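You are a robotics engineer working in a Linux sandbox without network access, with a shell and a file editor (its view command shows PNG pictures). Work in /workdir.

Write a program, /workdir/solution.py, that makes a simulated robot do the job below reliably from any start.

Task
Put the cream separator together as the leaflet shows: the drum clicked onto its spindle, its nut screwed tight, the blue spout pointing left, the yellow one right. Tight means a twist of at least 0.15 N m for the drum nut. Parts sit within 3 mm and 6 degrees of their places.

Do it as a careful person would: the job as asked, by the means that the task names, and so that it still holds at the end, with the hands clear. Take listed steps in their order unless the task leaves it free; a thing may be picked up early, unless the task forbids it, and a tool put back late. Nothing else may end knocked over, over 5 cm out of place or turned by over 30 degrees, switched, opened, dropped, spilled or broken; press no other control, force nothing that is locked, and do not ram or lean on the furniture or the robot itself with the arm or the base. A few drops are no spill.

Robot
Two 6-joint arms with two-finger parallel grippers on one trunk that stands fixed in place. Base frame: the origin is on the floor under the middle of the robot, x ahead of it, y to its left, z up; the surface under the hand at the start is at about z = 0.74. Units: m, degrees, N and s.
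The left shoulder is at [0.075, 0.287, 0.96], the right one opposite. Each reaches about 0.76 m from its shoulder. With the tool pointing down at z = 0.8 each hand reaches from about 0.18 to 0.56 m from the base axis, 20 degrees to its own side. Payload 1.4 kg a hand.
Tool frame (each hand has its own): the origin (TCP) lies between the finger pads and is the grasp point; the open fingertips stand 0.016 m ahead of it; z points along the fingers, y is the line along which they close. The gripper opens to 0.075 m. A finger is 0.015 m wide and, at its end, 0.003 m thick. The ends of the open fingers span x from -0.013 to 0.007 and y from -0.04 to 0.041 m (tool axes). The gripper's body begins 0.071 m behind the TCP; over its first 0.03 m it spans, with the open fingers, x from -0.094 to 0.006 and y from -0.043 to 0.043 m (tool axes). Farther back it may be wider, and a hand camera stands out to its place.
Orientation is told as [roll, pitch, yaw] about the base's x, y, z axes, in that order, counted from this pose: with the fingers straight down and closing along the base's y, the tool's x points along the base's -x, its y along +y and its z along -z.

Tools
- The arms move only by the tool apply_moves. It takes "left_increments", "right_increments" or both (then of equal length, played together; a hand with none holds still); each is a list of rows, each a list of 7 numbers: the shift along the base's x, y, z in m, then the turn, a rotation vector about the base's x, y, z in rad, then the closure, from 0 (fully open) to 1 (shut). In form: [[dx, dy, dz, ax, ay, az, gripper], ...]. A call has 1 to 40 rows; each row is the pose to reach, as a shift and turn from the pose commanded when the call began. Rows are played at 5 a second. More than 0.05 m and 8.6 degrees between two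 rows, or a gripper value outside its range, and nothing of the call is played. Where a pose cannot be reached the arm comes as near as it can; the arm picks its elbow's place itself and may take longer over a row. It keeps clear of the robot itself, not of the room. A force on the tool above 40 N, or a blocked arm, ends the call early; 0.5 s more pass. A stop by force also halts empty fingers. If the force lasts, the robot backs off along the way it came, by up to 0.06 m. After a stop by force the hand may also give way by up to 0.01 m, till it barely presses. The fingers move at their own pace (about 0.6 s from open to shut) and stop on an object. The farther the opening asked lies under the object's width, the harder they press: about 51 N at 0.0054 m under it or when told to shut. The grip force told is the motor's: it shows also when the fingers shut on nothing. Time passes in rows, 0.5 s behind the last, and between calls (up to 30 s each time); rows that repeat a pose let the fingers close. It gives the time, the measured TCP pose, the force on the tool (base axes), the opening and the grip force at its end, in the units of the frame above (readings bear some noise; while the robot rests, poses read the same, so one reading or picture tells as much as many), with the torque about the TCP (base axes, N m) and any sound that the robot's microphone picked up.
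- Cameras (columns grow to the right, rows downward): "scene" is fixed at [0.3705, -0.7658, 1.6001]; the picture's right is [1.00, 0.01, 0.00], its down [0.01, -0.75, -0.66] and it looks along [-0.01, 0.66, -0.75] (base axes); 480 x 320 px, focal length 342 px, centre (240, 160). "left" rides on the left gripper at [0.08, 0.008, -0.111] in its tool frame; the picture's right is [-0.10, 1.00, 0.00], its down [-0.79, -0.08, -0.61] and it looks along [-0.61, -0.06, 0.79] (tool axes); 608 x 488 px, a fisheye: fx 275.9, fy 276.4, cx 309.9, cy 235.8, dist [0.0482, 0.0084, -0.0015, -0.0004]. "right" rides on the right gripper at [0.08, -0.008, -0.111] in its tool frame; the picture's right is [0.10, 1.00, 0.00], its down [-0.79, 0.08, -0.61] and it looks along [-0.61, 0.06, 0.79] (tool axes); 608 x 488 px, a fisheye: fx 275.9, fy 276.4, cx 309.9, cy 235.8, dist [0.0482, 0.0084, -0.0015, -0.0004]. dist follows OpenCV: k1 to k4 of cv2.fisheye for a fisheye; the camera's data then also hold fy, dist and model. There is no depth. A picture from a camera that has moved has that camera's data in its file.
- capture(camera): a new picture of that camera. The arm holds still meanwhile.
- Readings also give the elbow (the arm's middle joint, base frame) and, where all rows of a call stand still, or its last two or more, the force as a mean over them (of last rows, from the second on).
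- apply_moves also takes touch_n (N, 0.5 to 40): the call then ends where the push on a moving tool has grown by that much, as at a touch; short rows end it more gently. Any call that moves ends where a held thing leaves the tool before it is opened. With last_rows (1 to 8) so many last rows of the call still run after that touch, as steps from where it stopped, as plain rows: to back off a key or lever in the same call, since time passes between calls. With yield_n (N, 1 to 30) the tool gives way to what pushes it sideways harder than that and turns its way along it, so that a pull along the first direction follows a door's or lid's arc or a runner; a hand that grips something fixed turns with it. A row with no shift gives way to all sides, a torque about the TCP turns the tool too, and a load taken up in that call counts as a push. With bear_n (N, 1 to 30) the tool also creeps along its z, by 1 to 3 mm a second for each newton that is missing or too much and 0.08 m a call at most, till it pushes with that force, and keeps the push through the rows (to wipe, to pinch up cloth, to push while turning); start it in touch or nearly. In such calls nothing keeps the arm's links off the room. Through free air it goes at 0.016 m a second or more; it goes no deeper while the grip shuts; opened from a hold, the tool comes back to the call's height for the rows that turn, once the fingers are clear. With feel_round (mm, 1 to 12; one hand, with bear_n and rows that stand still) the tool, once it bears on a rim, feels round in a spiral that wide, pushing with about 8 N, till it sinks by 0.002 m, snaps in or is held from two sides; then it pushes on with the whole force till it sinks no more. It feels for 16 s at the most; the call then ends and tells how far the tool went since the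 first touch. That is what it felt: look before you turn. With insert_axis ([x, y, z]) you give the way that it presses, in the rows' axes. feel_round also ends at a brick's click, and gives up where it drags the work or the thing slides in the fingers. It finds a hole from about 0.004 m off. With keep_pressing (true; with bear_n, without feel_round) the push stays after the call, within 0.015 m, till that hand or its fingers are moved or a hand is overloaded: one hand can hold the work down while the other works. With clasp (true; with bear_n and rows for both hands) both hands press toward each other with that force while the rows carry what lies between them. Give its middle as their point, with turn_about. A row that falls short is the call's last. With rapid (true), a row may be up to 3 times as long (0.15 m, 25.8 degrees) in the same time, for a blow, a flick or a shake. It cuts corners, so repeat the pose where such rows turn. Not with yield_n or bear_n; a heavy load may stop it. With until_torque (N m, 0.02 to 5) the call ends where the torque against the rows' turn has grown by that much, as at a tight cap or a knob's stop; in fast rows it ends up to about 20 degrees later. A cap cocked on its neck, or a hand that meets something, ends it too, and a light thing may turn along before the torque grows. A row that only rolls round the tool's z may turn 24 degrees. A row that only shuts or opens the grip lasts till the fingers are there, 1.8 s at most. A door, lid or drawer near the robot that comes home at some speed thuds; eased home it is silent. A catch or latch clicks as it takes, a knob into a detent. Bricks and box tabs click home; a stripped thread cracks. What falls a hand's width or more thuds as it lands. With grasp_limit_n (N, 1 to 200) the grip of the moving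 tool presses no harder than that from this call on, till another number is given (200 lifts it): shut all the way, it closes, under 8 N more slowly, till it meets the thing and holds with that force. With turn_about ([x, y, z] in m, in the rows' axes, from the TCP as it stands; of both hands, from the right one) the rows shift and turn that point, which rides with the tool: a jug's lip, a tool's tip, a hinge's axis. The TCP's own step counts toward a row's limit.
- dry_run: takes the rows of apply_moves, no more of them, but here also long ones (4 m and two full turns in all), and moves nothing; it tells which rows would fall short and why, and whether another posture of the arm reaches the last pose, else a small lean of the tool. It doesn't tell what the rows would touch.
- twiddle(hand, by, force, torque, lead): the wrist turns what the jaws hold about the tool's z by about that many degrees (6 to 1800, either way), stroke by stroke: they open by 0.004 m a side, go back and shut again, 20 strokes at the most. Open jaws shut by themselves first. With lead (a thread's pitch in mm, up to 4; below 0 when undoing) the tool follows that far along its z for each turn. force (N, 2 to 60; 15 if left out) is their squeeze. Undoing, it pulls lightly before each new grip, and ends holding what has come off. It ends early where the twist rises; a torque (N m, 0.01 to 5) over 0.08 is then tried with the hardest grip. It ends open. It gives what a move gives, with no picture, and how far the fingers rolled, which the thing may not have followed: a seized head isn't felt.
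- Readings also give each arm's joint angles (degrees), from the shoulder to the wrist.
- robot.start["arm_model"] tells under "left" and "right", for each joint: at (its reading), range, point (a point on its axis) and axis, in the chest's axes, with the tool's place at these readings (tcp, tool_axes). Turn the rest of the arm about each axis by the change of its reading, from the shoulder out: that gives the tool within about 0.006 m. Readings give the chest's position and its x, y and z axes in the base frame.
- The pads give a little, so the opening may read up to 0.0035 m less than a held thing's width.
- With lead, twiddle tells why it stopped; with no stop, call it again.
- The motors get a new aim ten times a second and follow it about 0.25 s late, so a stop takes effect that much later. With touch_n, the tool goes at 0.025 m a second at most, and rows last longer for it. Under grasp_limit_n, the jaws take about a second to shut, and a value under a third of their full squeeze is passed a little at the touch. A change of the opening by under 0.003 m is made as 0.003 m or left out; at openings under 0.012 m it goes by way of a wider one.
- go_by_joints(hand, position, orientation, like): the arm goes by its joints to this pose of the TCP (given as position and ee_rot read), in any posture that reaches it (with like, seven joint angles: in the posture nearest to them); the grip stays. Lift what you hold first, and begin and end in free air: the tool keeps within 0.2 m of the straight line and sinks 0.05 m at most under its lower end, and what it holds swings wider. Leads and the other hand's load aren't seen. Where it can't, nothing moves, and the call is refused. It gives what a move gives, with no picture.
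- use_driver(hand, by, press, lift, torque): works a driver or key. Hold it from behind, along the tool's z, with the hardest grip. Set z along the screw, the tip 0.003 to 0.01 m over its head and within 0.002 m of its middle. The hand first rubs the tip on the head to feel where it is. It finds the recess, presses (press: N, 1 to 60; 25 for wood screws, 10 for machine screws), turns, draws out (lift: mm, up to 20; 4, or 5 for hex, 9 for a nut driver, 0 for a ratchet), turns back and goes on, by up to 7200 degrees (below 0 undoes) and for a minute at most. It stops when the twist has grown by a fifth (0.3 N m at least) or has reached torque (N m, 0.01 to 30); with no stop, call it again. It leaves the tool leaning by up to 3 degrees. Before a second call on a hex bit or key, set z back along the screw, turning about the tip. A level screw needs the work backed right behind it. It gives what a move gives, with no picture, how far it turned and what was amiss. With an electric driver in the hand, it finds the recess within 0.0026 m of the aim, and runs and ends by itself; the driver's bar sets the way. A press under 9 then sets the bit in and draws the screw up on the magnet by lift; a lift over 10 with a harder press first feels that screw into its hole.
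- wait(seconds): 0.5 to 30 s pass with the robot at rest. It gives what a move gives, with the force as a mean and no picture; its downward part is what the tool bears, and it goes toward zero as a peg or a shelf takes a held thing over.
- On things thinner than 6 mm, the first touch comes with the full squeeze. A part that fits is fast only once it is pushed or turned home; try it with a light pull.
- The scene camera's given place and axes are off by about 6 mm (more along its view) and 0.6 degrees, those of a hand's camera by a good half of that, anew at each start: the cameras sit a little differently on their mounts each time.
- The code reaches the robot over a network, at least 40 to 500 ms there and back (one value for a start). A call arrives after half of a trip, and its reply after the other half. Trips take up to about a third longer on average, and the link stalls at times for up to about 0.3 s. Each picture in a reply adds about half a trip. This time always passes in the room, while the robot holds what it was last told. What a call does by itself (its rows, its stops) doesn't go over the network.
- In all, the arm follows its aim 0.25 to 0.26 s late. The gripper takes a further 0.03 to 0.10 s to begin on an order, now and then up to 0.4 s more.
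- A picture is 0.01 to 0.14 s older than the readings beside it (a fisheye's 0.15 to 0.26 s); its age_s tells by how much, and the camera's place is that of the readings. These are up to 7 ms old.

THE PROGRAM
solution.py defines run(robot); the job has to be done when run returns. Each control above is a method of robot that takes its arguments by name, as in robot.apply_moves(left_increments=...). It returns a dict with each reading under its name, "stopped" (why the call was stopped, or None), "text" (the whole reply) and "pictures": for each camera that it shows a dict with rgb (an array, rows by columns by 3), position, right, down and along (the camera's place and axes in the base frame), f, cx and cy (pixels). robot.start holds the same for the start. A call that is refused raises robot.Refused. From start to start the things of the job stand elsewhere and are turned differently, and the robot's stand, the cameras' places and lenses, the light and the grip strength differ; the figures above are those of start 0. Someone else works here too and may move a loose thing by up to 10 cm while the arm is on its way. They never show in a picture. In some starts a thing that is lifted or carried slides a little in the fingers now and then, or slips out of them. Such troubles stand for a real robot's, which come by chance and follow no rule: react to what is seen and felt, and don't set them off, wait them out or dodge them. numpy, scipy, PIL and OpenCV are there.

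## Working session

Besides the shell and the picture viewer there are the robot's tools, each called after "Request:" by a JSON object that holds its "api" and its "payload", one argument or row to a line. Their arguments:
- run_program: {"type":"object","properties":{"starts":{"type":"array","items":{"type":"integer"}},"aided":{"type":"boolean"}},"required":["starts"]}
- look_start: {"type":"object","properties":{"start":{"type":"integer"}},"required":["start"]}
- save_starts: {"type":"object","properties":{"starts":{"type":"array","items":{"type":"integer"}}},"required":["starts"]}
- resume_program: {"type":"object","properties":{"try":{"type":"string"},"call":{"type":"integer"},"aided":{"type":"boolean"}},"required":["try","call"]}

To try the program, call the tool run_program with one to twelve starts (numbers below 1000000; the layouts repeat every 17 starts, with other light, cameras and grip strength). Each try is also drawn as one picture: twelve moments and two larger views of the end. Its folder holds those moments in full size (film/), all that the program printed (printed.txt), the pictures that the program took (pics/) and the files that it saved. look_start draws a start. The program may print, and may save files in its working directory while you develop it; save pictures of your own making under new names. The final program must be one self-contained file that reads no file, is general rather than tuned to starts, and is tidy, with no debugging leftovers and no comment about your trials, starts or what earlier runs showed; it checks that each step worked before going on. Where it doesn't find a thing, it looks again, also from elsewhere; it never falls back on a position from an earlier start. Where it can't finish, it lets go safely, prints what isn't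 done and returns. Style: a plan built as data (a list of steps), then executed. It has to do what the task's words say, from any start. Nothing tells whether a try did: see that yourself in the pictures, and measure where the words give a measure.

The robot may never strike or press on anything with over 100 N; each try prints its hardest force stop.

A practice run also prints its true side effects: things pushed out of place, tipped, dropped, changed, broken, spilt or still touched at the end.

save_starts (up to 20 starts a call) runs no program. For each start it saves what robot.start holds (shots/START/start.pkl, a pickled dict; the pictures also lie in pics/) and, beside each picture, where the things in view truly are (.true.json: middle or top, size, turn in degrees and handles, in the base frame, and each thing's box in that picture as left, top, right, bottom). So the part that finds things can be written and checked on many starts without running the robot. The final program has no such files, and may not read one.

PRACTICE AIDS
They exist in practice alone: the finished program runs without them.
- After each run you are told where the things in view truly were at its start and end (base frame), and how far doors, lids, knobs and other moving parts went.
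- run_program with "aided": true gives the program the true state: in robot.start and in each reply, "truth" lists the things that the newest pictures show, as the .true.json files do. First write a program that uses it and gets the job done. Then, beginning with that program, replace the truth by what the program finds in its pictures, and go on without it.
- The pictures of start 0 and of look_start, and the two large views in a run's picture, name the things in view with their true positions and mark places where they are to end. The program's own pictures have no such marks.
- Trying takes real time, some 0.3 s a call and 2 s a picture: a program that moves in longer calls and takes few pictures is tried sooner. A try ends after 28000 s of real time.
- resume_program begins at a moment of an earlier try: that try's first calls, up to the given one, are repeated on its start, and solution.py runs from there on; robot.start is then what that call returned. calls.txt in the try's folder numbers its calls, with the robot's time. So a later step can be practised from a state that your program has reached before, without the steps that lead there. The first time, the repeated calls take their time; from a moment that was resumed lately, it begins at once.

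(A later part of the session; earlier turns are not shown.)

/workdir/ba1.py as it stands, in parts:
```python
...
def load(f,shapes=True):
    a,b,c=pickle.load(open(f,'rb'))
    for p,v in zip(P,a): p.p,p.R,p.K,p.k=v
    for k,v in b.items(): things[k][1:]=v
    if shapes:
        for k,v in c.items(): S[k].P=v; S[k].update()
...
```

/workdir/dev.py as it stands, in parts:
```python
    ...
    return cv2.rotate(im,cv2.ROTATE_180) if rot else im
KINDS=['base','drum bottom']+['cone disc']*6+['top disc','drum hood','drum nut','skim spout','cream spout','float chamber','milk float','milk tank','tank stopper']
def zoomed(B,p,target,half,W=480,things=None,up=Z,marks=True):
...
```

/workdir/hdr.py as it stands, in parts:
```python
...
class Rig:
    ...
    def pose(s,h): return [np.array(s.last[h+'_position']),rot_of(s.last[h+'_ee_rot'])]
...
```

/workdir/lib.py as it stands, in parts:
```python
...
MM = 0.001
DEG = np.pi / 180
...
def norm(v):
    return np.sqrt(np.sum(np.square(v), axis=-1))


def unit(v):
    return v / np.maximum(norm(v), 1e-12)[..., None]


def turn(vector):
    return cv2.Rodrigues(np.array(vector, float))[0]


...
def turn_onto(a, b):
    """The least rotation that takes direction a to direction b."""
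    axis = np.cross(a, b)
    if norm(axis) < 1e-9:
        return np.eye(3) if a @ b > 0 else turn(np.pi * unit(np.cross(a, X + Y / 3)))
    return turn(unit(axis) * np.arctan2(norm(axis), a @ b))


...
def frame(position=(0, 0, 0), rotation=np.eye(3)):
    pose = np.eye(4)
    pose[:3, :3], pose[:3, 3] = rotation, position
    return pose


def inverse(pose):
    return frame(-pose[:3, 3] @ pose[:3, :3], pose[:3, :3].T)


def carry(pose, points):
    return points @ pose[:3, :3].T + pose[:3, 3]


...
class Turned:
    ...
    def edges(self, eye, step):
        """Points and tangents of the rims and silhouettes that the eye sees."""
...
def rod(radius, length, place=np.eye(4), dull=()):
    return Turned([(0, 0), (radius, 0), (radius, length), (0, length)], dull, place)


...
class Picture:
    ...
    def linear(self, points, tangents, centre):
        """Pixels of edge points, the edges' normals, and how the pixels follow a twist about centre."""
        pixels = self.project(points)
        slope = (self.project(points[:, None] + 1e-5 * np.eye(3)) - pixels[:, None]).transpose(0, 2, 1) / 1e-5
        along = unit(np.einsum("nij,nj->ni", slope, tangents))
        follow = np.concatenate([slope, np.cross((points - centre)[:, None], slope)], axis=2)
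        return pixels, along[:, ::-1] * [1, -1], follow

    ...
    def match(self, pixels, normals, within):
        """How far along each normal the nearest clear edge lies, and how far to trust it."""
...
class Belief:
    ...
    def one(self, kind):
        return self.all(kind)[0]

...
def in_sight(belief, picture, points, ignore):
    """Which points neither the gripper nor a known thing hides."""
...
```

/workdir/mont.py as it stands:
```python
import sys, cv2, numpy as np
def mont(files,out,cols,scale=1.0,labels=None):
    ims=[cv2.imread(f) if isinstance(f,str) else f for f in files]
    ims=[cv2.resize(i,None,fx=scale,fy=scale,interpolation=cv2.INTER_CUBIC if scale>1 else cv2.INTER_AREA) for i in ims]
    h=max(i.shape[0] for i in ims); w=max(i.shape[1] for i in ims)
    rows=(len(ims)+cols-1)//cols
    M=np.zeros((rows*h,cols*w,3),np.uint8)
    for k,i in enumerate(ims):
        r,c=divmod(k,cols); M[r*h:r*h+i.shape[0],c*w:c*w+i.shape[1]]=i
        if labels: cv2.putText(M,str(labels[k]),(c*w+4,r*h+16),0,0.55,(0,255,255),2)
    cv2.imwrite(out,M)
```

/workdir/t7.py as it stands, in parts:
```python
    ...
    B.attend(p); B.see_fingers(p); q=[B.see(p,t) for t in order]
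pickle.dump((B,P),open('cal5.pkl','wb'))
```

View /workdir/v/a.png

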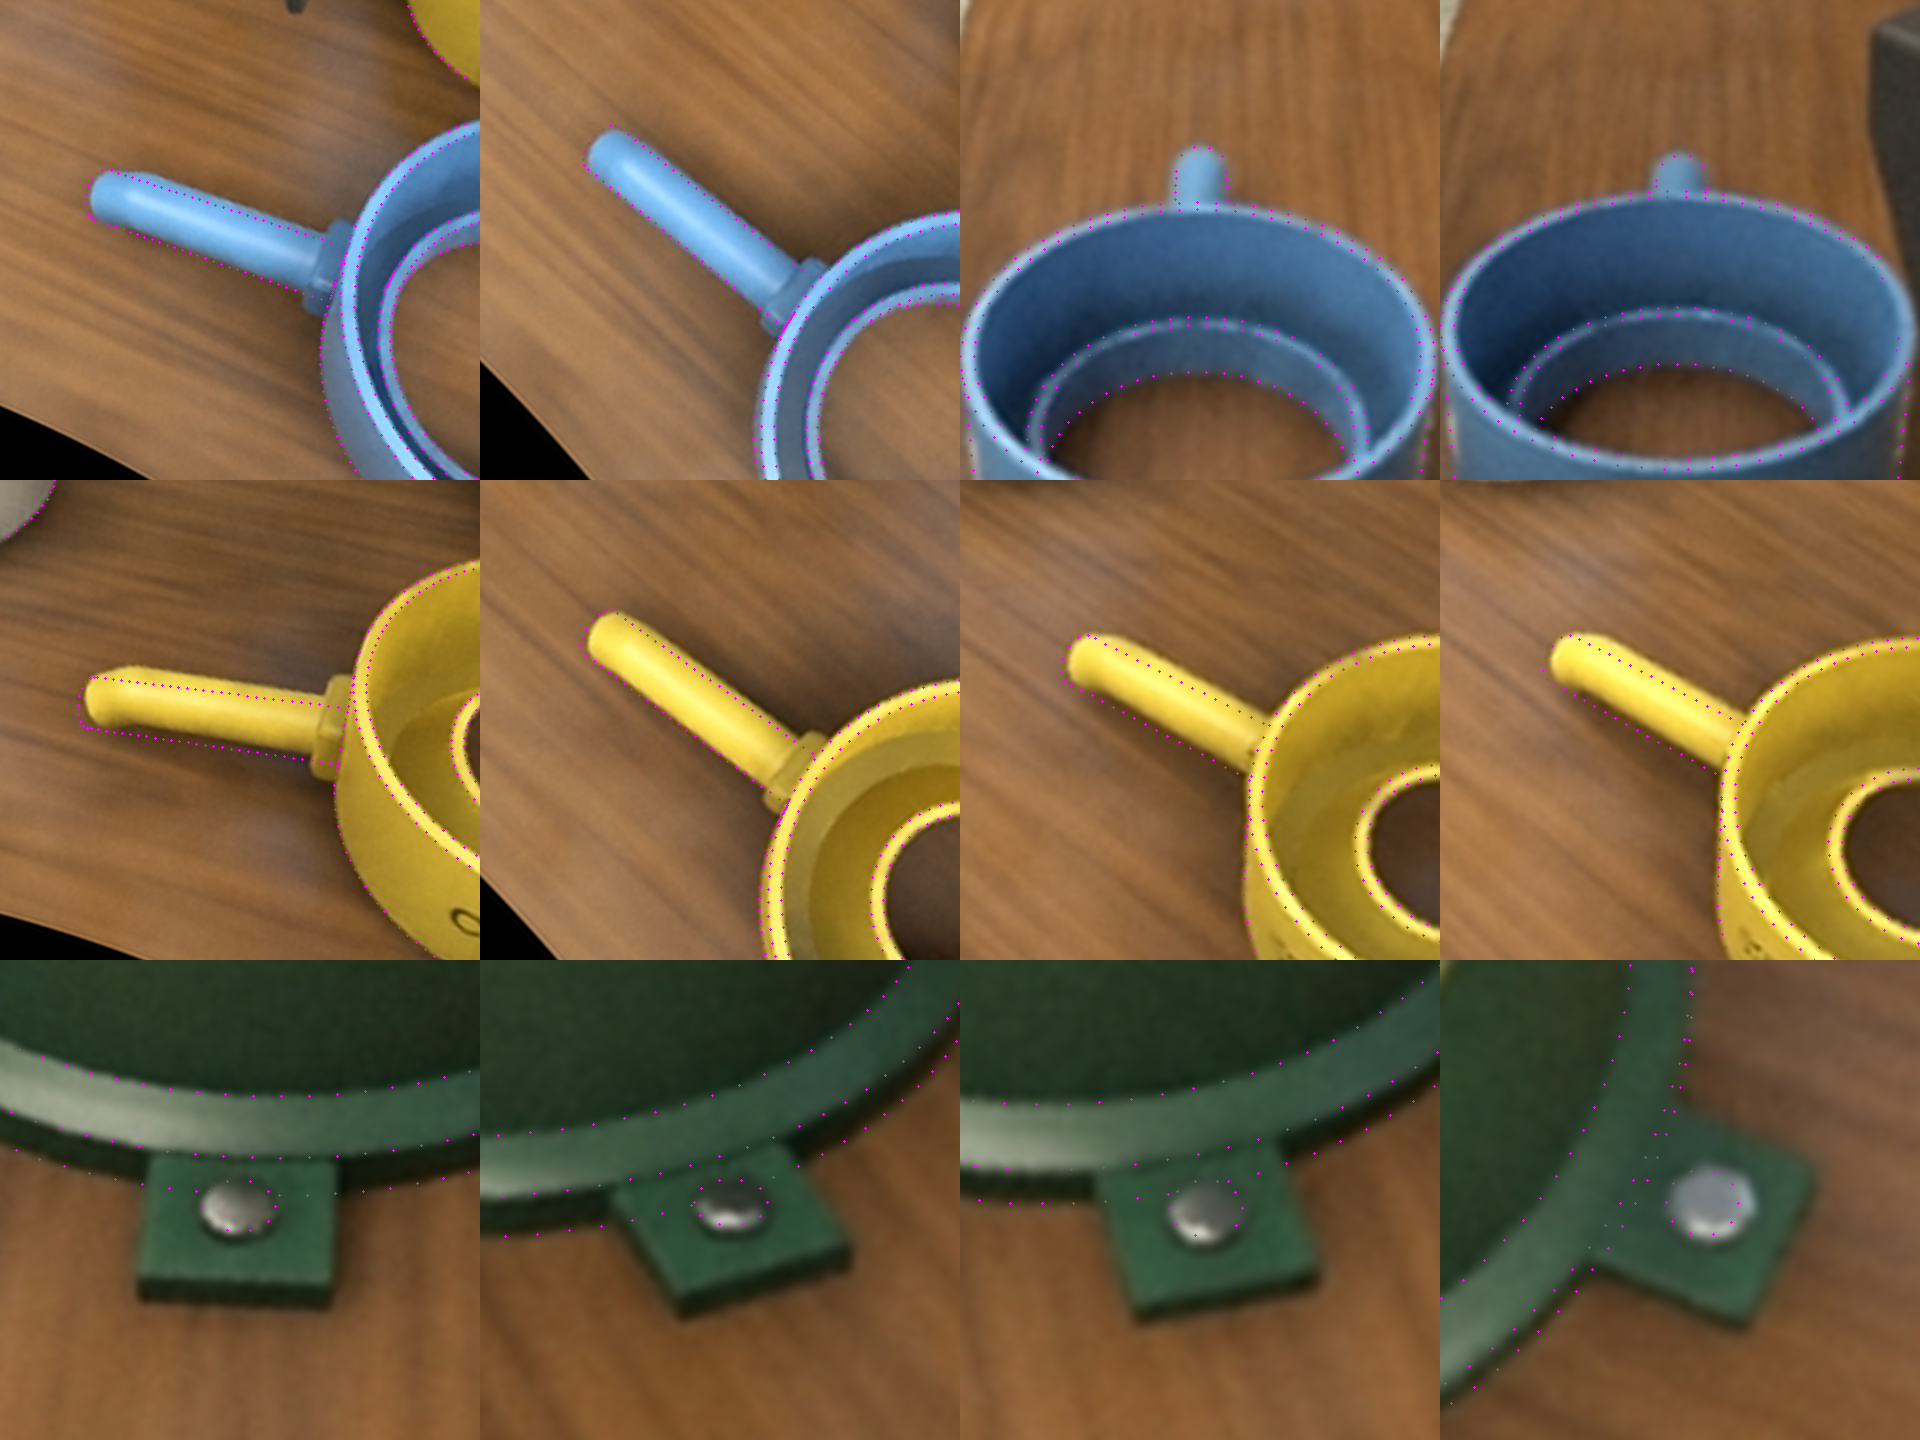

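```bash
cd /workdir && cat > t8.py <<'EOF'
from dev import *
B,P=pickle.load(open('cal5.pkl','rb'))
for k in ['skim spout','cream spout']:
    t=B.one(k); x=np.array([20.,14,8,0]); 
    def sc(x):
        a=np.array([64,0,x[0]])*MM; b=np.array([120,0,x[1]])*MM; R=turn(x[3]*DEG*Z)
        pl=t.pose@frame(R@a,R@turn_onto(Z,unit(b-a))); sh=rod(x[2],norm(b-a)/MM,dull=(1,2)); tot=0;n=0
        for p in P:
            try: pts,tg=sh.edges(carry(inverse(pl),p.eye),0.004)
            except ValueError: continue
            pts=carry(pl,pts); tg=tg@pl[:3,:3].T; kk=in_sight(B,p,pts,None)
            if kk.sum()>5:
                px,nn,_=p.linear(pts[kk],tg[kk],pts[0]); d,w=p.match(px,nn,3); tot+=(w*np.exp(-.5*(d/.8)**2)).sum(); n+=kk.sum()
        return tot/n
    from scipy.optimize import minimize
    r=minimize(lambda x:-sc(x),x,method='Nelder-Mead',options=dict(initial_simplex=x+np.r_[np.zeros((1,4)),np.diag([3,3,.5,.5])],xatol=.1,fatol=1e-3)); print(k,r.x,r.fun,t.pose[:3,3]*1000)
print(B.one('base').pose[:3,3]*1000)
EOF
python t8.py
```

```text
skim spout [20.69 15.93  8.52  0.35] -0.9379966625158975 [282.63 248.12 740.27]
cream spout [20.31 15.39  8.38 -0.23] -0.9573348900301631 [424.72 272.57 740.19]
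[405.01  80.08 739.91]
```

```bash
cd /workdir; ls; ls src; wc -l src/*; cat dev.py; cat src/a_geometry.py
```

```text
arm.py
ba0.py
ba1.py
ba2.py
ba3.py
ba_a.pkl
ba_b.pkl
ba_c.pkl
ba_d.pkl
cal0.py
cal1.py
cal5.pkl
cams0.pkl
colours.pkl
dev.py
ev.py
exp1.py
exp2.py
exp3.py
fing.py
fitk.py
hdr.py
kin.py
lib.py
mont.py
pics
runs
shapes0.py
shots
solution.py
src
start0
t1.py
t2.py
t3.py
t4.py
t5.py
t6.py
t7.py
t8.py
tri.py
v
vis.py
zoom.py
a_geometry.py
b_shapes.py
c_picture.py
d_belief.py
e_finding.py
  181 src/a_geometry.py
  193 src/b_shapes.py
  188 src/c_picture.py
  208 src/d_belief.py
  121 src/e_finding.py
  891 total
import glob,pickle,json,time,sys
import types
src=''.join(open(f).read() for f in sorted(glob.glob('/workdir/src/[a-y]_*.py')))
open('/workdir/lib.py','w').write(src)
from lib import *
import lib
from mont import mont
np.set_printoptions(suppress=True,linewidth=200,precision=2)
def pose_of(r,h): return frame(r[h+'_position'],Rotation.from_euler('xyz',r[h+'_ee_rot'],degrees=True).as_matrix()@DOWN)
def old_pics(f):
    L=pickle.load(open(f,'rb')); out=[]; cmd={}
    for e in L:
        cmd[e['h']]=joints_for(e['h'],frame(*e['cmd']))
        if e['kind']=='cap':
            rd={}
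            for h in SIDE:
                q=joints_for(h,pose_of(e['r'],h)); rd[h]=Reading(q,cmd.get(h,q)-q,e['r'][h+'_width'])
            out.append(Picture(e['pic'],e['h'],rd))
    return out
def truth(s):
    tr={}
    for c in ['scene','left','right']:
        for t in json.load(open(f'/workdir/shots/{s%17}/pics/000_{c}.true.json'))['things']: tr[(t['name'],tuple(t['centre']))]=t
    return [t for t in tr.values() if t['name'] in SHAPES]
def true_pose(t):
    p=np.array([*t['centre'][:2],t['foot_top_z'][0]]); R=turn(t['yaw']*DEG*Z)
    if 'spout' in t['name']: p-=0.039*R[:,0]
    return frame(p,R)
def draw(B,pic,scale=2,things=None,rot=True):
    im=cv2.resize(np.ascontiguousarray(pic.rgb[:370,:,::-1]),None,fx=scale,fy=scale,interpolation=cv2.INTER_CUBIC)
    for t in things or B.known():
        for u,v in pic.project(B.visible_edges(pic,t,B.where(t))[0]): cv2.circle(im,(int(round((u+.5)*scale-.5)),int(round((v+.5)*scale-.5))),0 if scale<3 else 1,(255,0,255),-1)
    return cv2.rotate(im,cv2.ROTATE_180) if rot else im
KINDS=['base','drum bottom']+['cone disc']*6+['top disc','drum hood','drum nut','skim spout','cream spout','float chamber','milk float','milk tank','tank stopper']
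def zoomed(B,p,target,half,W=480,things=None,up=Z,marks=True):
    o=p.eye; a=target-o; D=norm(a); a=a/D; r=unit(np.cross(a,up)); d=np.cross(a,r); f=W/2/(half/D)
    u,v=np.meshgrid(np.arange(W)-W/2,np.arange(W)-W/2)
    m=p.project(o+(a+u[...,None]/f*r+v[...,None]/f*d)).astype(np.float32)
    im=cv2.remap(np.ascontiguousarray(p.rgb[...,::-1]),m[...,0],m[...,1],cv2.INTER_LANCZOS4)
    for t in (things or B.known()) if marks else []:
        c=B.visible_edges(p,t,B.where(t))[0]-o
        for x,y,z in zip(c@r,c@d,c@a):
            if z>0: cv2.circle(im,(int(round(x/z*f+W/2)),int(round(y/z*f+W/2))),1,(255,0,255),-1)
    return im
"""Assembles the cream separator.

The two hand cameras fit the outlines of the parts. One Kalman filter holds the places of the
parts together with the errors of the arms, so every picture also improves the arms' aim. The job
is a list of steps; each is planned against a collision model, carried out, and then checked.
"""
from dataclasses import dataclass
from functools import lru_cache

import cv2
import numpy as np
from scipy.spatial.transform import Rotation

MM = 0.001
DEG = np.pi / 180
X, Y, Z = np.eye(3)
TABLE = 0.74
SIDE = {"left": 1, "right": -1}
OTHER = {"left": "right", "right": "left"}
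RANDOM = np.random.default_rng(0)


class Trouble(Exception):
    """A step could not be done as planned."""


# ---------------------------------------------------------------- frames


def norm(v):
    return np.sqrt(np.sum(np.square(v), axis=-1))


def unit(v):
    return v / np.maximum(norm(v), 1e-12)[..., None]


def turn(vector):
    return cv2.Rodrigues(np.array(vector, float))[0]


def turn_vector(rotation):
    return Rotation.from_matrix(rotation).as_rotvec()


def turn_onto(a, b):
    """The least rotation that takes direction a to direction b."""
    axis = np.cross(a, b)
    if norm(axis) < 1e-9:
        return np.eye(3) if a @ b > 0 else turn(np.pi * unit(np.cross(a, X + Y / 3)))
    return turn(unit(axis) * np.arctan2(norm(axis), a @ b))


def angle_between(a, b):
    return np.arctan2(norm(np.cross(a, b)), a @ b)


def wrap(angle):
    return (angle + np.pi) % (2 * np.pi) - np.pi


def frame(position=(0, 0, 0), rotation=np.eye(3)):
    pose = np.eye(4)
    pose[:3, :3], pose[:3, 3] = rotation, position
    return pose


def inverse(pose):
    return frame(-pose[:3, 3] @ pose[:3, :3], pose[:3, :3].T)


def carry(pose, points):
    return points @ pose[:3, :3].T + pose[:3, 3]


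def shifted(pose, shift):
    return frame(pose[:3, 3] + shift, pose[:3, :3])


def nudged(pose, twist, centre):
    """The pose shifted by twist[:3] and turned about centre by twist[3:]."""
    rotation = turn(twist[3:])
    return frame(centre + twist[:3] + rotation @ (pose[:3, 3] - centre), rotation @ pose[:3, :3])


def difference(to, start):
    return np.r_[to[:3, 3] - start[:3, 3], turn_vector(to[:3, :3] @ start[:3, :3].T)]


def blend(start, to, share):
    return nudged(start, share * difference(to, start), start[:3, 3])


def twists(centre, axes=np.eye(3)):
    """Shifts along the axes and turns about them through centre, as twists at the origin."""
    return np.block([[axes, np.cross(centre, axes.T).T], [np.zeros((3, 3)), axes]])


def heading(vector):
    return np.arctan2(vector[1], vector[0])


# ---------------------------------------------------------------- the arms' geometry

DOWN = np.diag([-1.0, 1.0, -1.0])
JOINT_LOW = np.array([-140, -60, 32, -88, 2, -118]) * DEG
JOINT_HIGH = np.array([110, 118, 170, 88, 178, 118]) * DEG
WRIST_TO_TOOL = np.array([0.044, 0, 0.1663])
OPEN = 0.075


def shoulder(hand):
    return np.array([0.06, 0.3 * SIDE[hand], 0.96])


def pointing(yaw, pitch, roll=0.0):
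    """The tool turned to yaw, its fingers leaning forward from straight down by pitch."""
    return turn(yaw * Z) @ turn(-pitch * Y) @ turn(roll * X) @ DOWN


def about(axis, angles):
    """Rotations about a coordinate axis, one for each angle."""
    i, j = (axis + 1) % 3, (axis + 2) % 3
    rotation = np.zeros(np.shape(angles) + (3, 3))
    rotation[..., axis, axis] = 1
    rotation[..., i, i] = rotation[..., j, j] = np.cos(angles)
    rotation[..., j, i] = np.sin(angles)
    rotation[..., i, j] = -np.sin(angles)
    return rotation


def linkage(hand, joints):
    """Tool poses, points on the joint axes and the axes, for any array of postures."""
    s = SIDE[hand]
    links = [((0, 0, 0), 2, -s, 0), ((0.02, 0, 0), 1, 1, 0), ((0, 0, 0.264), 1, 1, 0),
             ((-0.06, 0, 0.245), 1, 1, 0), ((0, 0, 0.074), 0, -s, np.pi / 2), ((0, 0, 0), 2, -s, 0)]
    point, rotation, points, axes = shoulder(hand), about(2, 0 * joints[..., 0]), [], []
    for i, (offset, axis, sense, zero) in enumerate(links):
        point = point + rotation @ offset
        points.append(point)
        axes.append(sense * rotation[..., axis])
        rotation = rotation @ about(axis, sense * (joints[..., i] - zero))
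    tool = np.zeros(joints.shape[:-1] + (4, 4))
    tool[..., :3, :3], tool[..., :3, 3], tool[..., 3, 3] = rotation, point + rotation @ WRIST_TO_TOOL, 1
    return tool, np.stack(points, -2), np.stack(axes, -2)


def tool_at(hand, joints):
    return linkage(hand, joints)[0]


def joints_for(hand, tool):
    """The elbow-up posture for any array of tool poses; beyond reach the elbow is straight."""
    s, rotation = SIDE[hand], tool[..., :3, :3]
    wrist = tool[..., :3, 3] - rotation @ WRIST_TO_TOOL - shoulder(hand)
    yaw = np.arctan2(wrist[..., 1], wrist[..., 0])
    local = about(2, -yaw) @ rotation
    pitch = np.arctan2(local[..., 0, 2], local[..., 2, 2]) % (2 * np.pi)
    lean = -np.arcsin(np.clip(local[..., 1, 2], -1, 1))
    local = about(0, -lean) @ about(1, -pitch) @ local
    roll = np.arctan2(local[..., 1, 0], local[..., 0, 0])
    out = norm(wrist[..., :2]) - 0.02 - 0.074 * np.sin(pitch)
    up = wrist[..., 2] - 0.074 * np.cos(pitch)
    upper, lower = 0.264, np.hypot(0.245, 0.06)
    bend = np.arccos(np.clip((out**2 + up**2 - upper**2 - lower**2) / (2 * upper * lower), -1, 1))
    lift = np.arctan2(out, up) - np.arctan2(lower * np.sin(bend), upper + lower * np.cos(bend))
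    elbow = bend + np.arctan2(0.06, 0.245)
    return np.stack([-s * yaw, lift, elbow, pitch - lift - elbow, np.pi / 2 - s * lean, -s * roll], -1)


def joint_room(joints):
    return np.minimum(joints - JOINT_LOW, JOINT_HIGH - joints).min(-1)


def weight_torques(tool, points, axes):
    """The torque that the arm's own weight puts on each joint."""
    middles = [(points[1] + points[2]) / 2, (points[2] + points[3]) / 2, points[3], points[4],
               points[4] + 0.07 * tool[:3, 2]]
    masses = np.triu(np.tile([0, 1.2, 0.9, 0.4, 0.4, 0.6], (6, 1)))[:, 1:]
    levers = np.einsum("jm,jmk->jk", masses, np.array(middles)[None] - points[:, None])
    return np.sum(axes * np.cross(levers, -9.81 * Z), axis=1)
```

```bash
cd /workdir; cat src/b_shapes.py; cat src/c_picture.py
```

```text
# ---------------------------------------------------------------- shapes


class Turned:
    """A body of revolution: a closed profile of (radius, height) in mm, counter-clockwise.

    Corners listed as dull make no dependable line in a picture.
    """

    def __init__(self, profile, dull=(), place=np.eye(4)):
        self.corners = np.array(profile, float) * MM
        self.dull, self.place = dull, place
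        self.sides = np.roll(self.corners, -1, 0) - self.corners
        self.lengths = norm(self.sides)
        self.normals = unit(self.sides[:, ::-1] * [1, -1])
        self.levels = np.sum(self.normals * self.corners, axis=1)
        self.radius, self.height = self.corners.max(0)
        self.reach = np.hypot(self.radius, self.height / 2)

    def hides(self, points, eye):
        """Which points the body hides from the eye, all in its own frame."""
        far = norm(eye - points)[:, None]
        ray = (eye - points) / far
        a, b = self.normals.T
        e, g = self.levels - b * points[:, 2:], -b * ray[:, 2:]
        pp, rr, pr = (np.sum(u[:, :2] * v[:, :2], axis=1, keepdims=True)
                      for u, v in ((points, points), (ray, ray), (points, ray)))
        square = a * a * rr - g * g
        square[np.abs(square) < 1e-12] = 1e-12
        under_root = e * e * rr - 2 * e * g * pr + g * g * pp - a * a * (pp * rr - pr * pr)
        root = np.abs(a) * np.sqrt(np.maximum(under_root, 0))
        hidden = np.zeros(len(points), bool)
        for sign in (1, -1):
            t = (e * g - a * a * pr + sign * root) / square
            r = np.sqrt(np.maximum(pp + 2 * t * pr + t * t * rr, 0)) - self.corners[:, 0]
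            z = points[:, 2:] + t * ray[:, 2:] - self.corners[:, 1]
            share = (r * self.sides[:, 0] + z * self.sides[:, 1]) / self.lengths**2
            hidden |= ((t > 0.8 * MM) & (t < far) & (share >= 0) & (share <= 1)
                       & (under_root >= 0) & (np.abs(a * r + b * z) < 1e-5)).any(1)
        return hidden

    def edges(self, eye, step):
        """Points and tangents of the rims and silhouettes that the eye sees."""
        points, tangents, toward = [], [], heading(eye)
        for i, (r, z) in enumerate(self.corners):
            if r > 0 and i not in self.dull:
                count = max(10, int(2 * np.pi * r / step))
                rings = about(2, toward + (np.arange(count) + 0.5) * 2 * np.pi / count)
                points.append(rings @ [r, 0, z])
                tangents.append(rings @ Y)
            outward, upward = self.normals[i]
            if outward > 0.05 and self.lengths[i] > 3 * MM:
                graze = (self.levels[i] - upward * eye[2]) / (outward * max(norm(eye[:2]), 1e-6))
                count = max(1, int(self.lengths[i] / step))
                line = self.corners[i] + (np.arange(count)[:, None] + 0.5) / count * self.sides[i]
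                for sign in (1, -1) if abs(graze) < 0.98 else ():
                    plane = np.array([about(2, toward + sign * np.arccos(graze))[:, 0], Z])
                    points.append(line @ plane)
                    tangents.append(np.tile(unit(self.sides[i]) @ plane, (count, 1)))
        points, tangents = np.vstack(points), np.vstack(tangents)
        seen = ~self.hides(points, eye)
        return points[seen], tangents[seen]

    @lru_cache(None)
    def gap_table(self):
        """Signed distance to the profile on a millimetre grid."""
        outline = np.vstack([self.corners / MM + [0, 60]]).astype(np.float32)
        outline[outline[:, 0] == 0, 0] = -20
        size = (int(self.radius / MM) + 61, int(self.height / MM) + 121)
        return -MM * np.array([[cv2.pointPolygonTest(outline, (float(r), float(z)), True)
                                for z in range(size[1])] for r in range(size[0])], np.float32)

    def gap(self, points):
        table = self.gap_table()
        r = np.minimum(norm(points[..., :2]) / MM + 0.5, len(table) - 1).astype(int)
        z = np.clip(points[..., 2] / MM + 60.5, 0, table.shape[1] - 1).astype(int)
        return table[r, z]

    @lru_cache(None)
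    def templates(self):
        """Edge points, their tangents and inner points, as seen from every tenth degree off the axis."""
        skin, views = self.skin(self.reach / 8), []
        for angle in np.arange(19) * 10 * DEG:
            sideways = turn(angle * Y)
            eye = self.height / 2 * Z + 0.33 * sideways[:, 2] + 1e-4 * X
            points, tangents = self.edges(eye, self.reach / 10)
            inner = skin[~self.hides(skin, eye)]
            behind = inner + 2 * (inner - eye)
            cover = sum(self.hides(behind + 7 * MM * side, eye).astype(int) for side in np.r_[sideways.T[:2], -sideways.T[:2]])
            inner = inner[cover == cover.max()]
            views.append([part[np.linspace(0, len(part) - 1, count).astype(int)]
                          for part, count in ((points, 48), (tangents, 48), (inner, 16))])
        return [np.array(part, np.float32) for part in zip(*views)]

    def rests(self):
        """Each way to lie on a flat top, as the axis's tilt and the origin's height."""
        both = np.vstack([self.corners, self.corners * [-1, 1]])
        hull = cv2.convexHull(both.astype(np.float32))[:, 0].astype(float)
        found = [(0.0, 0.0)]
        for a, b in zip(hull, np.roll(hull, -1, 0)):
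            down = unit(b - a)[::-1] * [1, -1]
            share = (np.array([0, 0.35 * self.height]) - a) @ (b - a) / ((b - a) @ (b - a))
            if down[0] > -1e-6 and down[1] > -0.99 and norm(b - a) > 10 * MM and 0 < share < 1:
                found.append((np.arccos(-down[1]), down @ a))
        return found

    def skin(self, step):
        """Points that cover the surface."""
        rings = []
        for corner, side, length in zip(self.corners, self.sides, self.lengths):
            for share in np.arange(0, 1, min(1, step / length)):
                r, z = corner + share * side
                count = max(1, int(2 * np.pi * r / step))
                rings.append(about(2, np.arange(count) * 2 * np.pi / count) @ [r, 0, z])
        return np.vstack(rings)


def rod(radius, length, place=np.eye(4), dull=()):
    return Turned([(0, 0), (radius, 0), (radius, length), (0, length)], dull, place)


NOZZLE = rod(8, 78, frame([0.056, 0, 0.018], turn(98 * DEG * Y)), dull=(1,))
SCREWS = [rod(4.5, 2, frame([0, side * 0.083, 0.005]), dull=(1,)) for side in (1, -1)]
SHAPES = {
    "base": [Turned([(0, 0), (74, 0), (73.8, 6.5), (66, 10), (58, 92.8), (52, 92.8), (52, 85), (14, 85),
                     (14, 89), (5.2, 89), (5.2, 97.6), (3.5, 99.3), (0, 99.3)], dull=(7, 9))] + SCREWS,
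    "drum bottom": [Turned([(0, 12), (6.1, 12), (6.1, 0), (28, 0), (28, 11.5), (36, 11.5), (36, 16.3),
                            (11.3, 16.3), (11.3, 32.5), (6.6, 32.5), (6.6, 73.5), (4.7, 73.5), (4.7, 86),
                            (3.5, 88), (0, 88)], dull=(1, 4, 7, 9, 11))],
    "cone disc": [Turned([(27, 0), (28, 0), (28, 1.8), (14, 18.3), (7.4, 18.3), (7.4, 16), (13, 16)],
                         dull=(0, 5, 6))],
    "top disc": [Turned([(27, 0), (28, 0), (28, 1.8), (14, 18.3), (12, 18.3), (12, 30), (7.3, 30), (7.3, 16),
                         (13, 16)], dull=(0, 4, 7, 8))],
    "drum hood": [Turned([(31, 0), (33, 0), (33, 29.7), (17.2, 48), (17.2, 58), (7.1, 58), (7.1, 55), (14, 55),
                          (14, 47), (31, 27)], dull=(0, 6, 7, 8, 9))],
    "drum nut": [Turned([(5.4, 0), (15, 0), (15, 13), (5.4, 13)], dull=(0,))],
    "skim spout": [Turned([(38.3, 5.5), (48, 5.5), (48, 0), (50.5, 0), (50.5, 5.5), (55, 5.5), (55, 50),
                           (51.8, 50), (51.8, 8), (41.5, 8), (41.5, 22), (38.3, 22)],
                          dull=(1, 2, 3, 4, 8, 9)), NOZZLE],
    "cream spout": [Turned([(23.7, 26), (42, 5.5), (48, 5.5), (48, 0), (50.5, 0), (50.5, 5.5), (55, 5.5), (55, 50),
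                            (51.8, 50), (51.8, 8), (43, 8), (27.1, 26), (27.1, 28.8), (23.7, 28.8)],
                           dull=(0, 1, 2, 3, 4, 5, 9, 10, 11)), NOZZLE],
    "float chamber": [Turned([(7, 5.5), (48, 5.5), (48, 0), (50.5, 0), (50.5, 5.5), (55, 5.5), (55, 36), (52, 36),
                              (52, 8), (32.5, 8), (32.5, 15), (29.5, 15), (29.5, 8), (7, 8)],
                             dull=(0, 1, 2, 3, 4, 8, 9, 12))],
    "milk float": [Turned([(0, 0), (28, 0), (28, 14.3), (0, 16)])],
    "milk tank": [Turned([(0, 0), (50, 0), (50, 8), (85, 34.4), (85.2, 99.8), (81.7, 99.8), (81.6, 36.4), (48, 9),
                          (12, 9), (12, 25.7), (7.8, 25.7), (7.8, 5), (0, 5)], dull=(1, 2, 8, 11))],
    "tank stopper": [Turned([(0, 0), (5.5, 0), (5.5, 97), (10.6, 102), (10.6, 120), (0, 122)], dull=(1, 2))],
}
HUE_OF = {"base": "green", "top disc": "red", "drum nut": "brass", "skim spout": "blue", "cream spout": "yellow",
          "milk float": "orange"}

# A finger's outline in the tool frame, y counted from its pad: tip, kink and shoulder of the
# face that the camera sees, then the two ends of the far edge.
FINGER = np.array([[6.1, 2.8, 14.4], [6.3, 7.4, -12.4], [6.4, 25, -54.6], [-6.4, -0.2, 14.1], [-51.9, 2, -39]]) * MM
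FINGER_WEDGES = [
    np.array([[6.3, 0, 15], [6.3, 2.8, 15], [-6.4, 0, 15], [-6.4, 2.8, 15],
              [6.3, 0, -12.4], [6.3, 7.4, -12.4], [-29, 0, -12.4], [-29, 7.4, -12.4]]) * MM,
    np.array([[6.3, 0, -12.4], [6.3, 7.4, -12.4], [-29, 0, -12.4], [-29, 7.4, -12.4],
              [6.4, 3, -55], [6.4, 25, -55], [-66, 3, -55], [-66, 25, -55]]) * MM,
    np.array([[6.4, 3, -55], [6.4, 25, -55], [-94, 3, -55], [-94, 25, -55],
              [6.4, 3, -71], [6.4, 25, -71], [-94, 3, -71], [-94, 25, -71]]) * MM,
]
PALM = np.array([[x, y, z] for z in (-62, -101) for x in (6.4, -94) for y in (-48, 48)]) * MM
MOUNT = {hand: frame([0.0805, 0.008 * s, -0.111], Rotation.from_matrix(
    [[-0.0976 * s, -0.78711, -0.60904], [0.99523, -0.07711 * s, -0.05983 * s], [0, -0.61197, 0.79088]]).as_matrix())
    for hand, s in SIDE.items()}


def both_fingers(points, width):
    return [points * [1, s, 1] + [0, s * width / 2, 0] for s in (-1, 1)]


def finger_edges(width):
    points, tangents = [], []
    for s, finger in zip((-1, 1), both_fingers(FINGER, width)):
        for a, b, first, last, count in ((0, 1, 0.1, 0.85, 8), (1, 2, 0.12, 0.8, 14), (3, 4, 0.05, 0.7, 14)):
            points.append(finger[a] + np.linspace(first, last, count)[:, None] * (finger[b] - finger[a]))
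            tangents.append(np.tile(unit(finger[b] - finger[a]), (count, 1)))
        points.append([finger[0] - s * 2.1 * MM * Y])
        tangents.append([Y])
    return np.vstack(points), np.vstack(tangents)


def solid(corners, counts):
    """Points on the faces of a block given by its eight corners."""
    u, v, w = np.meshgrid(*(np.linspace(0, 1, n) for n in counts), indexing="ij")
    outer = (u % 1 == 0) | (v % 1 == 0) | (w % 1 == 0)
    u, v, w = (np.stack([1 - t[outer], t[outer]], 1) for t in (u, v, w))
    return np.einsum("ni,nj,nk,ijkd->nd", u, v, w, corners.reshape(2, 2, 2, 3))


# ---------------------------------------------------------------- pictures

DIRECTIONS = 8

# Hues as log(red / green) and log(blue / green) against the table's wood, and their widths.
HUES = {"green": (-0.85, 0.2, 0.25, 0.16), "blue": (-0.75, 0.72, 0.25, 0.2), "yellow": (-0.11, -0.75, 0.13, 0.32),
        "red": (0.75, 0.1, 0.3, 0.25), "orange": (0.24, -0.38, 0.13, 0.25), "brass": (-0.1, -0.6, 0.14, 0.28),
        "grey": (-0.31, 0.38, 0.11, 0.17), "wood": (0, 0, 0.08, 0.18)}
TABLE_TOP = np.stack(np.meshgrid(np.arange(0.3, 0.68, 0.012), np.arange(-0.55, 0.6, 0.012), [TABLE]), -1).reshape(-1, 3)


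def smooth(image, sigma):
    return cv2.GaussianBlur(image, (0, 0), sigma)


class Picture:
    """A hand camera's picture, with the readings of both arms at its moment."""

    def __init__(self, data, hand, readings):
        self.hand, self.readings = hand, readings
        self.rgb = np.asarray(data["rgb"])[:400]
        self.focal = np.array([data["f"], data["fy"]])
        self.centre = np.array([data["cx"], data["cy"]]) - 0.5
        self.bend = np.r_[np.array(data["dist"])[::-1], 1]
        self.tone = smooth(np.sqrt(self.rgb.astype(np.float32) + 8), 0.6)
        self.size = np.array(self.rgb.shape[1::-1])
        self.pose = self.clear = None
        self.maps = {}

    def aim(self, pose, mount):
        """Takes the camera's pose, and masks the lens's rim and the gripper."""
        self.pose = pose
        clear = np.zeros(self.rgb.shape[:2], np.uint8)
        cv2.circle(clear, tuple(self.centre.astype(int).tolist()), 312, 1, -1)
        clear[:4] = clear[:, :4] = clear[:, -4:] = clear[-35:] = 0
        width = self.readings[self.hand].width
        for block in [PALM] + [f for wedge in FINGER_WEDGES for f in both_fingers(wedge, width)]:
            pixels = self.lens(carry(inverse(mount), solid(block, (4, 4, 4))))
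            hull = cv2.convexHull(np.rint(pixels).astype(np.int32))
            cv2.fillConvexPoly(clear, hull, 0)
            cv2.polylines(clear, [hull], True, 0, 6)
        self.clear = clear > 0

    def lens(self, points):
        off_axis = np.maximum(np.hypot(points[..., 0], points[..., 1]), 1e-9)
        angle = np.minimum(np.arctan2(off_axis, points[..., 2]), 1.6)
        scale = angle * np.polyval(self.bend, angle * angle) / off_axis
        return points[..., :2] * scale[..., None] * self.focal + self.centre

    @property
    def eye(self):
        return self.pose[:3, 3]

    def project(self, points):
        return self.lens((points - self.eye) @ self.pose[:3, :3])

    def cells(self, pixels):
        cells = np.clip(pixels + 0.5, 0, self.size - 1).astype(np.int32)
        return cells[..., 1], cells[..., 0]

    def shows(self, points):
        return self.clear[self.cells(self.project(points))]

    def linear(self, points, tangents, centre):
        """Pixels of edge points, the edges' normals, and how the pixels follow a twist about centre."""
        pixels = self.project(points)
        slope = (self.project(points[:, None] + 1e-5 * np.eye(3)) - pixels[:, None]).transpose(0, 2, 1) / 1e-5
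        along = unit(np.einsum("nij,nj->ni", slope, tangents))
        follow = np.concatenate([slope, np.cross((points - centre)[:, None], slope)], axis=2)
        return pixels, along[:, ::-1] * [1, -1], follow

    def edge_map(self, blur):
        """Edge strength from 0 to 1 for each direction of the normal, spread over blur pixels."""
        if blur not in self.maps:
            gx, gy = (cv2.Sobel(self.tone, -1, *d, ksize=3) / 8 for d in ((1, 0), (0, 1)))
            xx, xy, yy = ((a * b).sum(2) for a, b in ((gx, gx), (gx, gy), (gy, gy)))
            size = np.sqrt(xx + yy) + 1e-6
            ridge = np.clip(size / smooth(size, 1.5) - 0.7, 0, 0.5) * 2
            strength = ridge * size**2 / (size**2 + 0.3**2)
            layers = []
            for angle in np.arange(DIRECTIONS) * np.pi / DIRECTIONS:
                c, s = float(np.cos(angle)), float(np.sin(angle))
                layer = strength * ((c * c * xx + 2 * c * s * xy + s * s * yy) / size**2) ** 6
                layers.append(np.minimum(smooth(layer, blur) * max(1, blur), 1) * 255)
            self.maps[blur] = np.array(layers, np.uint8)
        return self.maps[blur]

    def wood(self):
        """The table's colour, where enough of it shows."""
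        colours = self.rgb[self.cells(self.project(TABLE_TOP[self.shows(TABLE_TOP)]))].astype(float) + 6
        brown = (colours[:, 0] > 1.1 * colours[:, 1]) & (colours[:, 1] > colours[:, 2])
        return np.median(colours[brown], 0) if brown.sum() > 150 else None

    def hue_score(self, pixels, hue, wood):
        if hue not in self.maps:
            shade = np.log((smooth(self.rgb.astype(np.float32), 0.8) + 6) / wood.astype(np.float32))
            off = (shade[..., ::2] - shade[..., 1:2] - HUES[hue][:2]) / HUES[hue][2:]
            self.maps[hue] = (255 * np.exp(-0.5 * np.sum(off**2, axis=2))).astype(np.uint8)
        return self.maps[hue][self.cells(pixels)] * np.float32(1 / 255)

    def edge_score(self, pixels, normals, blur):
        layer = np.rint(np.arctan2(normals[..., 1], normals[..., 0]) * DIRECTIONS / np.pi).astype(int) % DIRECTIONS
        return self.edge_map(blur)[(layer, *self.cells(pixels))] * np.float32(1 / 255)

    def match(self, pixels, normals, within):
        """How far along each normal the nearest clear edge lies, and how far to trust it."""
        steps = np.arange(-2 * within - 3, 2 * within + 4) * 0.5
        lines = (pixels[:, None] + steps[:, None] * normals[:, None]).astype(np.float32)
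        along = (normals[:, None, ::-1] * [1, -1]).astype(np.float32)
        tone = sum(cv2.remap(self.tone, lines + k * along, None, cv2.INTER_LINEAR) for k in (-1, 0, 1)) / 3
        rise, steps = norm(tone[:, 2:] - tone[:, :-2]), steps[2:-2]
        before, here, after = rise[:, :-2], rise[:, 1:-1], rise[:, 2:]
        merit = ((here >= before) & (here > after) & (np.abs(steps) <= within)) * np.sqrt(np.maximum(here - 0.12, 0))
        merit = merit * np.exp(-0.5 * (steps / (0.6 * within)) ** 2)
        best = np.arange(len(pixels)), merit.argmax(1)
        a, b, c = before[best], here[best], after[best]
        offset = steps[best[1]] + 0.25 * (c - a) / np.maximum(2 * b - a - c, 1e-6)
        found = merit[best] > 0
        return offset * found, found * b * b / (b * b + 0.3**2)


def root(covariance):
    values, vectors = np.linalg.eigh(covariance)
    return vectors * np.sqrt(np.maximum(values, 0))


def search_outline(picture, points, tangents, centre, covariance):
    """The twist that lays an outline best onto the picture's edges, within its uncertainty."""
    few = slice(None, None, max(1, len(points) // 90))
    pixels, normals, follow = picture.linear(points[few], tangents[few], centre)
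    scale = root(covariance)
    follow = follow @ scale
    spreads, axes = np.linalg.eigh(np.einsum("nij,nik->jk", follow, follow) / len(pixels))
    spreads = np.sqrt(np.maximum(spreads, 1e-12))
    if spreads[-1] < 0.9:
        return np.zeros(6)
    tries = 1.3 * RANDOM.normal(size=(int(np.clip(150 * spreads[-1] * spreads[-2] ** 0.5, 400, 6000)), 6))
    tries[0] = 0
    for blur, jitter in [(4, 3), (4, 2), (2, 2), (2, 1.2), (1, 1), (1, 0.6), (1, 0.4)]:
        if blur > 1 and blur > spreads[-1] / 1.5:
            continue
        places = pixels + (tries @ follow.reshape(-1, 6).T).reshape(len(tries), -1, 2)
        merit = picture.edge_score(places, normals, blur).mean(1) - 0.003 * np.sum(tries**2, axis=1)
        best = tries[np.argsort(-merit)[:8 * blur + 4]]
        step = RANDOM.normal(size=(len(best) * 30, 6)) * np.minimum(jitter / spreads, 0.4)
        tries = np.vstack([best, np.repeat(best, 30, 0) + step @ axes.T])
    return scale @ best[0]


@dataclass
class Sighting:
    """What one picture tells of a thing's pose: information about a twist from the expected one."""

    information: np.ndarray
    pull: np.ndarray
    quality: float
    surprise: float
    count: int


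def fit_outline(picture, outline, centre, covariance):
    """Fits an outline, a function of the twist from its expected pose; None if too little shows."""
    points, tangents = outline(np.zeros(6))
    if len(points) < 14:
        return None
    twist = search_outline(picture, points, tangents, centre, covariance)
    for within in (3, 2, 1.5, 1.5):
        points, tangents = outline(twist)
        if len(points) < 14:
            return None
        pixels, normals, follow = picture.linear(points, tangents, centre + twist[:3])
        offset, trust = picture.match(pixels, normals, within)
        slope = np.einsum("ni,nij->nj", normals, follow)
        weight = trust / (1 + (offset / (0.3 * within)) ** 2) / 0.5**2
        information = slope.T @ (slope * weight[:, None])
        pull = slope.T @ (weight * offset) + information @ twist
        twist = covariance @ np.linalg.solve(np.eye(6) + information @ covariance, pull)
    distance = norm(centre - picture.eye)
    sight = unit(centre - picture.eye)
    wobble = np.diag([(0.0006 * distance) ** 2] * 3 + [(0.25 * DEG) ** 2] * 3)
    wobble[:3, :3] += (0.003 * distance) ** 2 * np.outer(sight, sight)
    soften = np.linalg.inv(np.eye(6) + information @ wobble)
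    information, pull = soften @ information, soften @ pull
    weighed = np.linalg.solve(np.eye(6) + information @ covariance, pull)
    quality = np.mean(trust * np.exp(-0.5 * (offset / 0.6) ** 2))
    return Sighting(information, pull, quality, np.sqrt(abs(weighed @ covariance @ weighed)), len(points))
```

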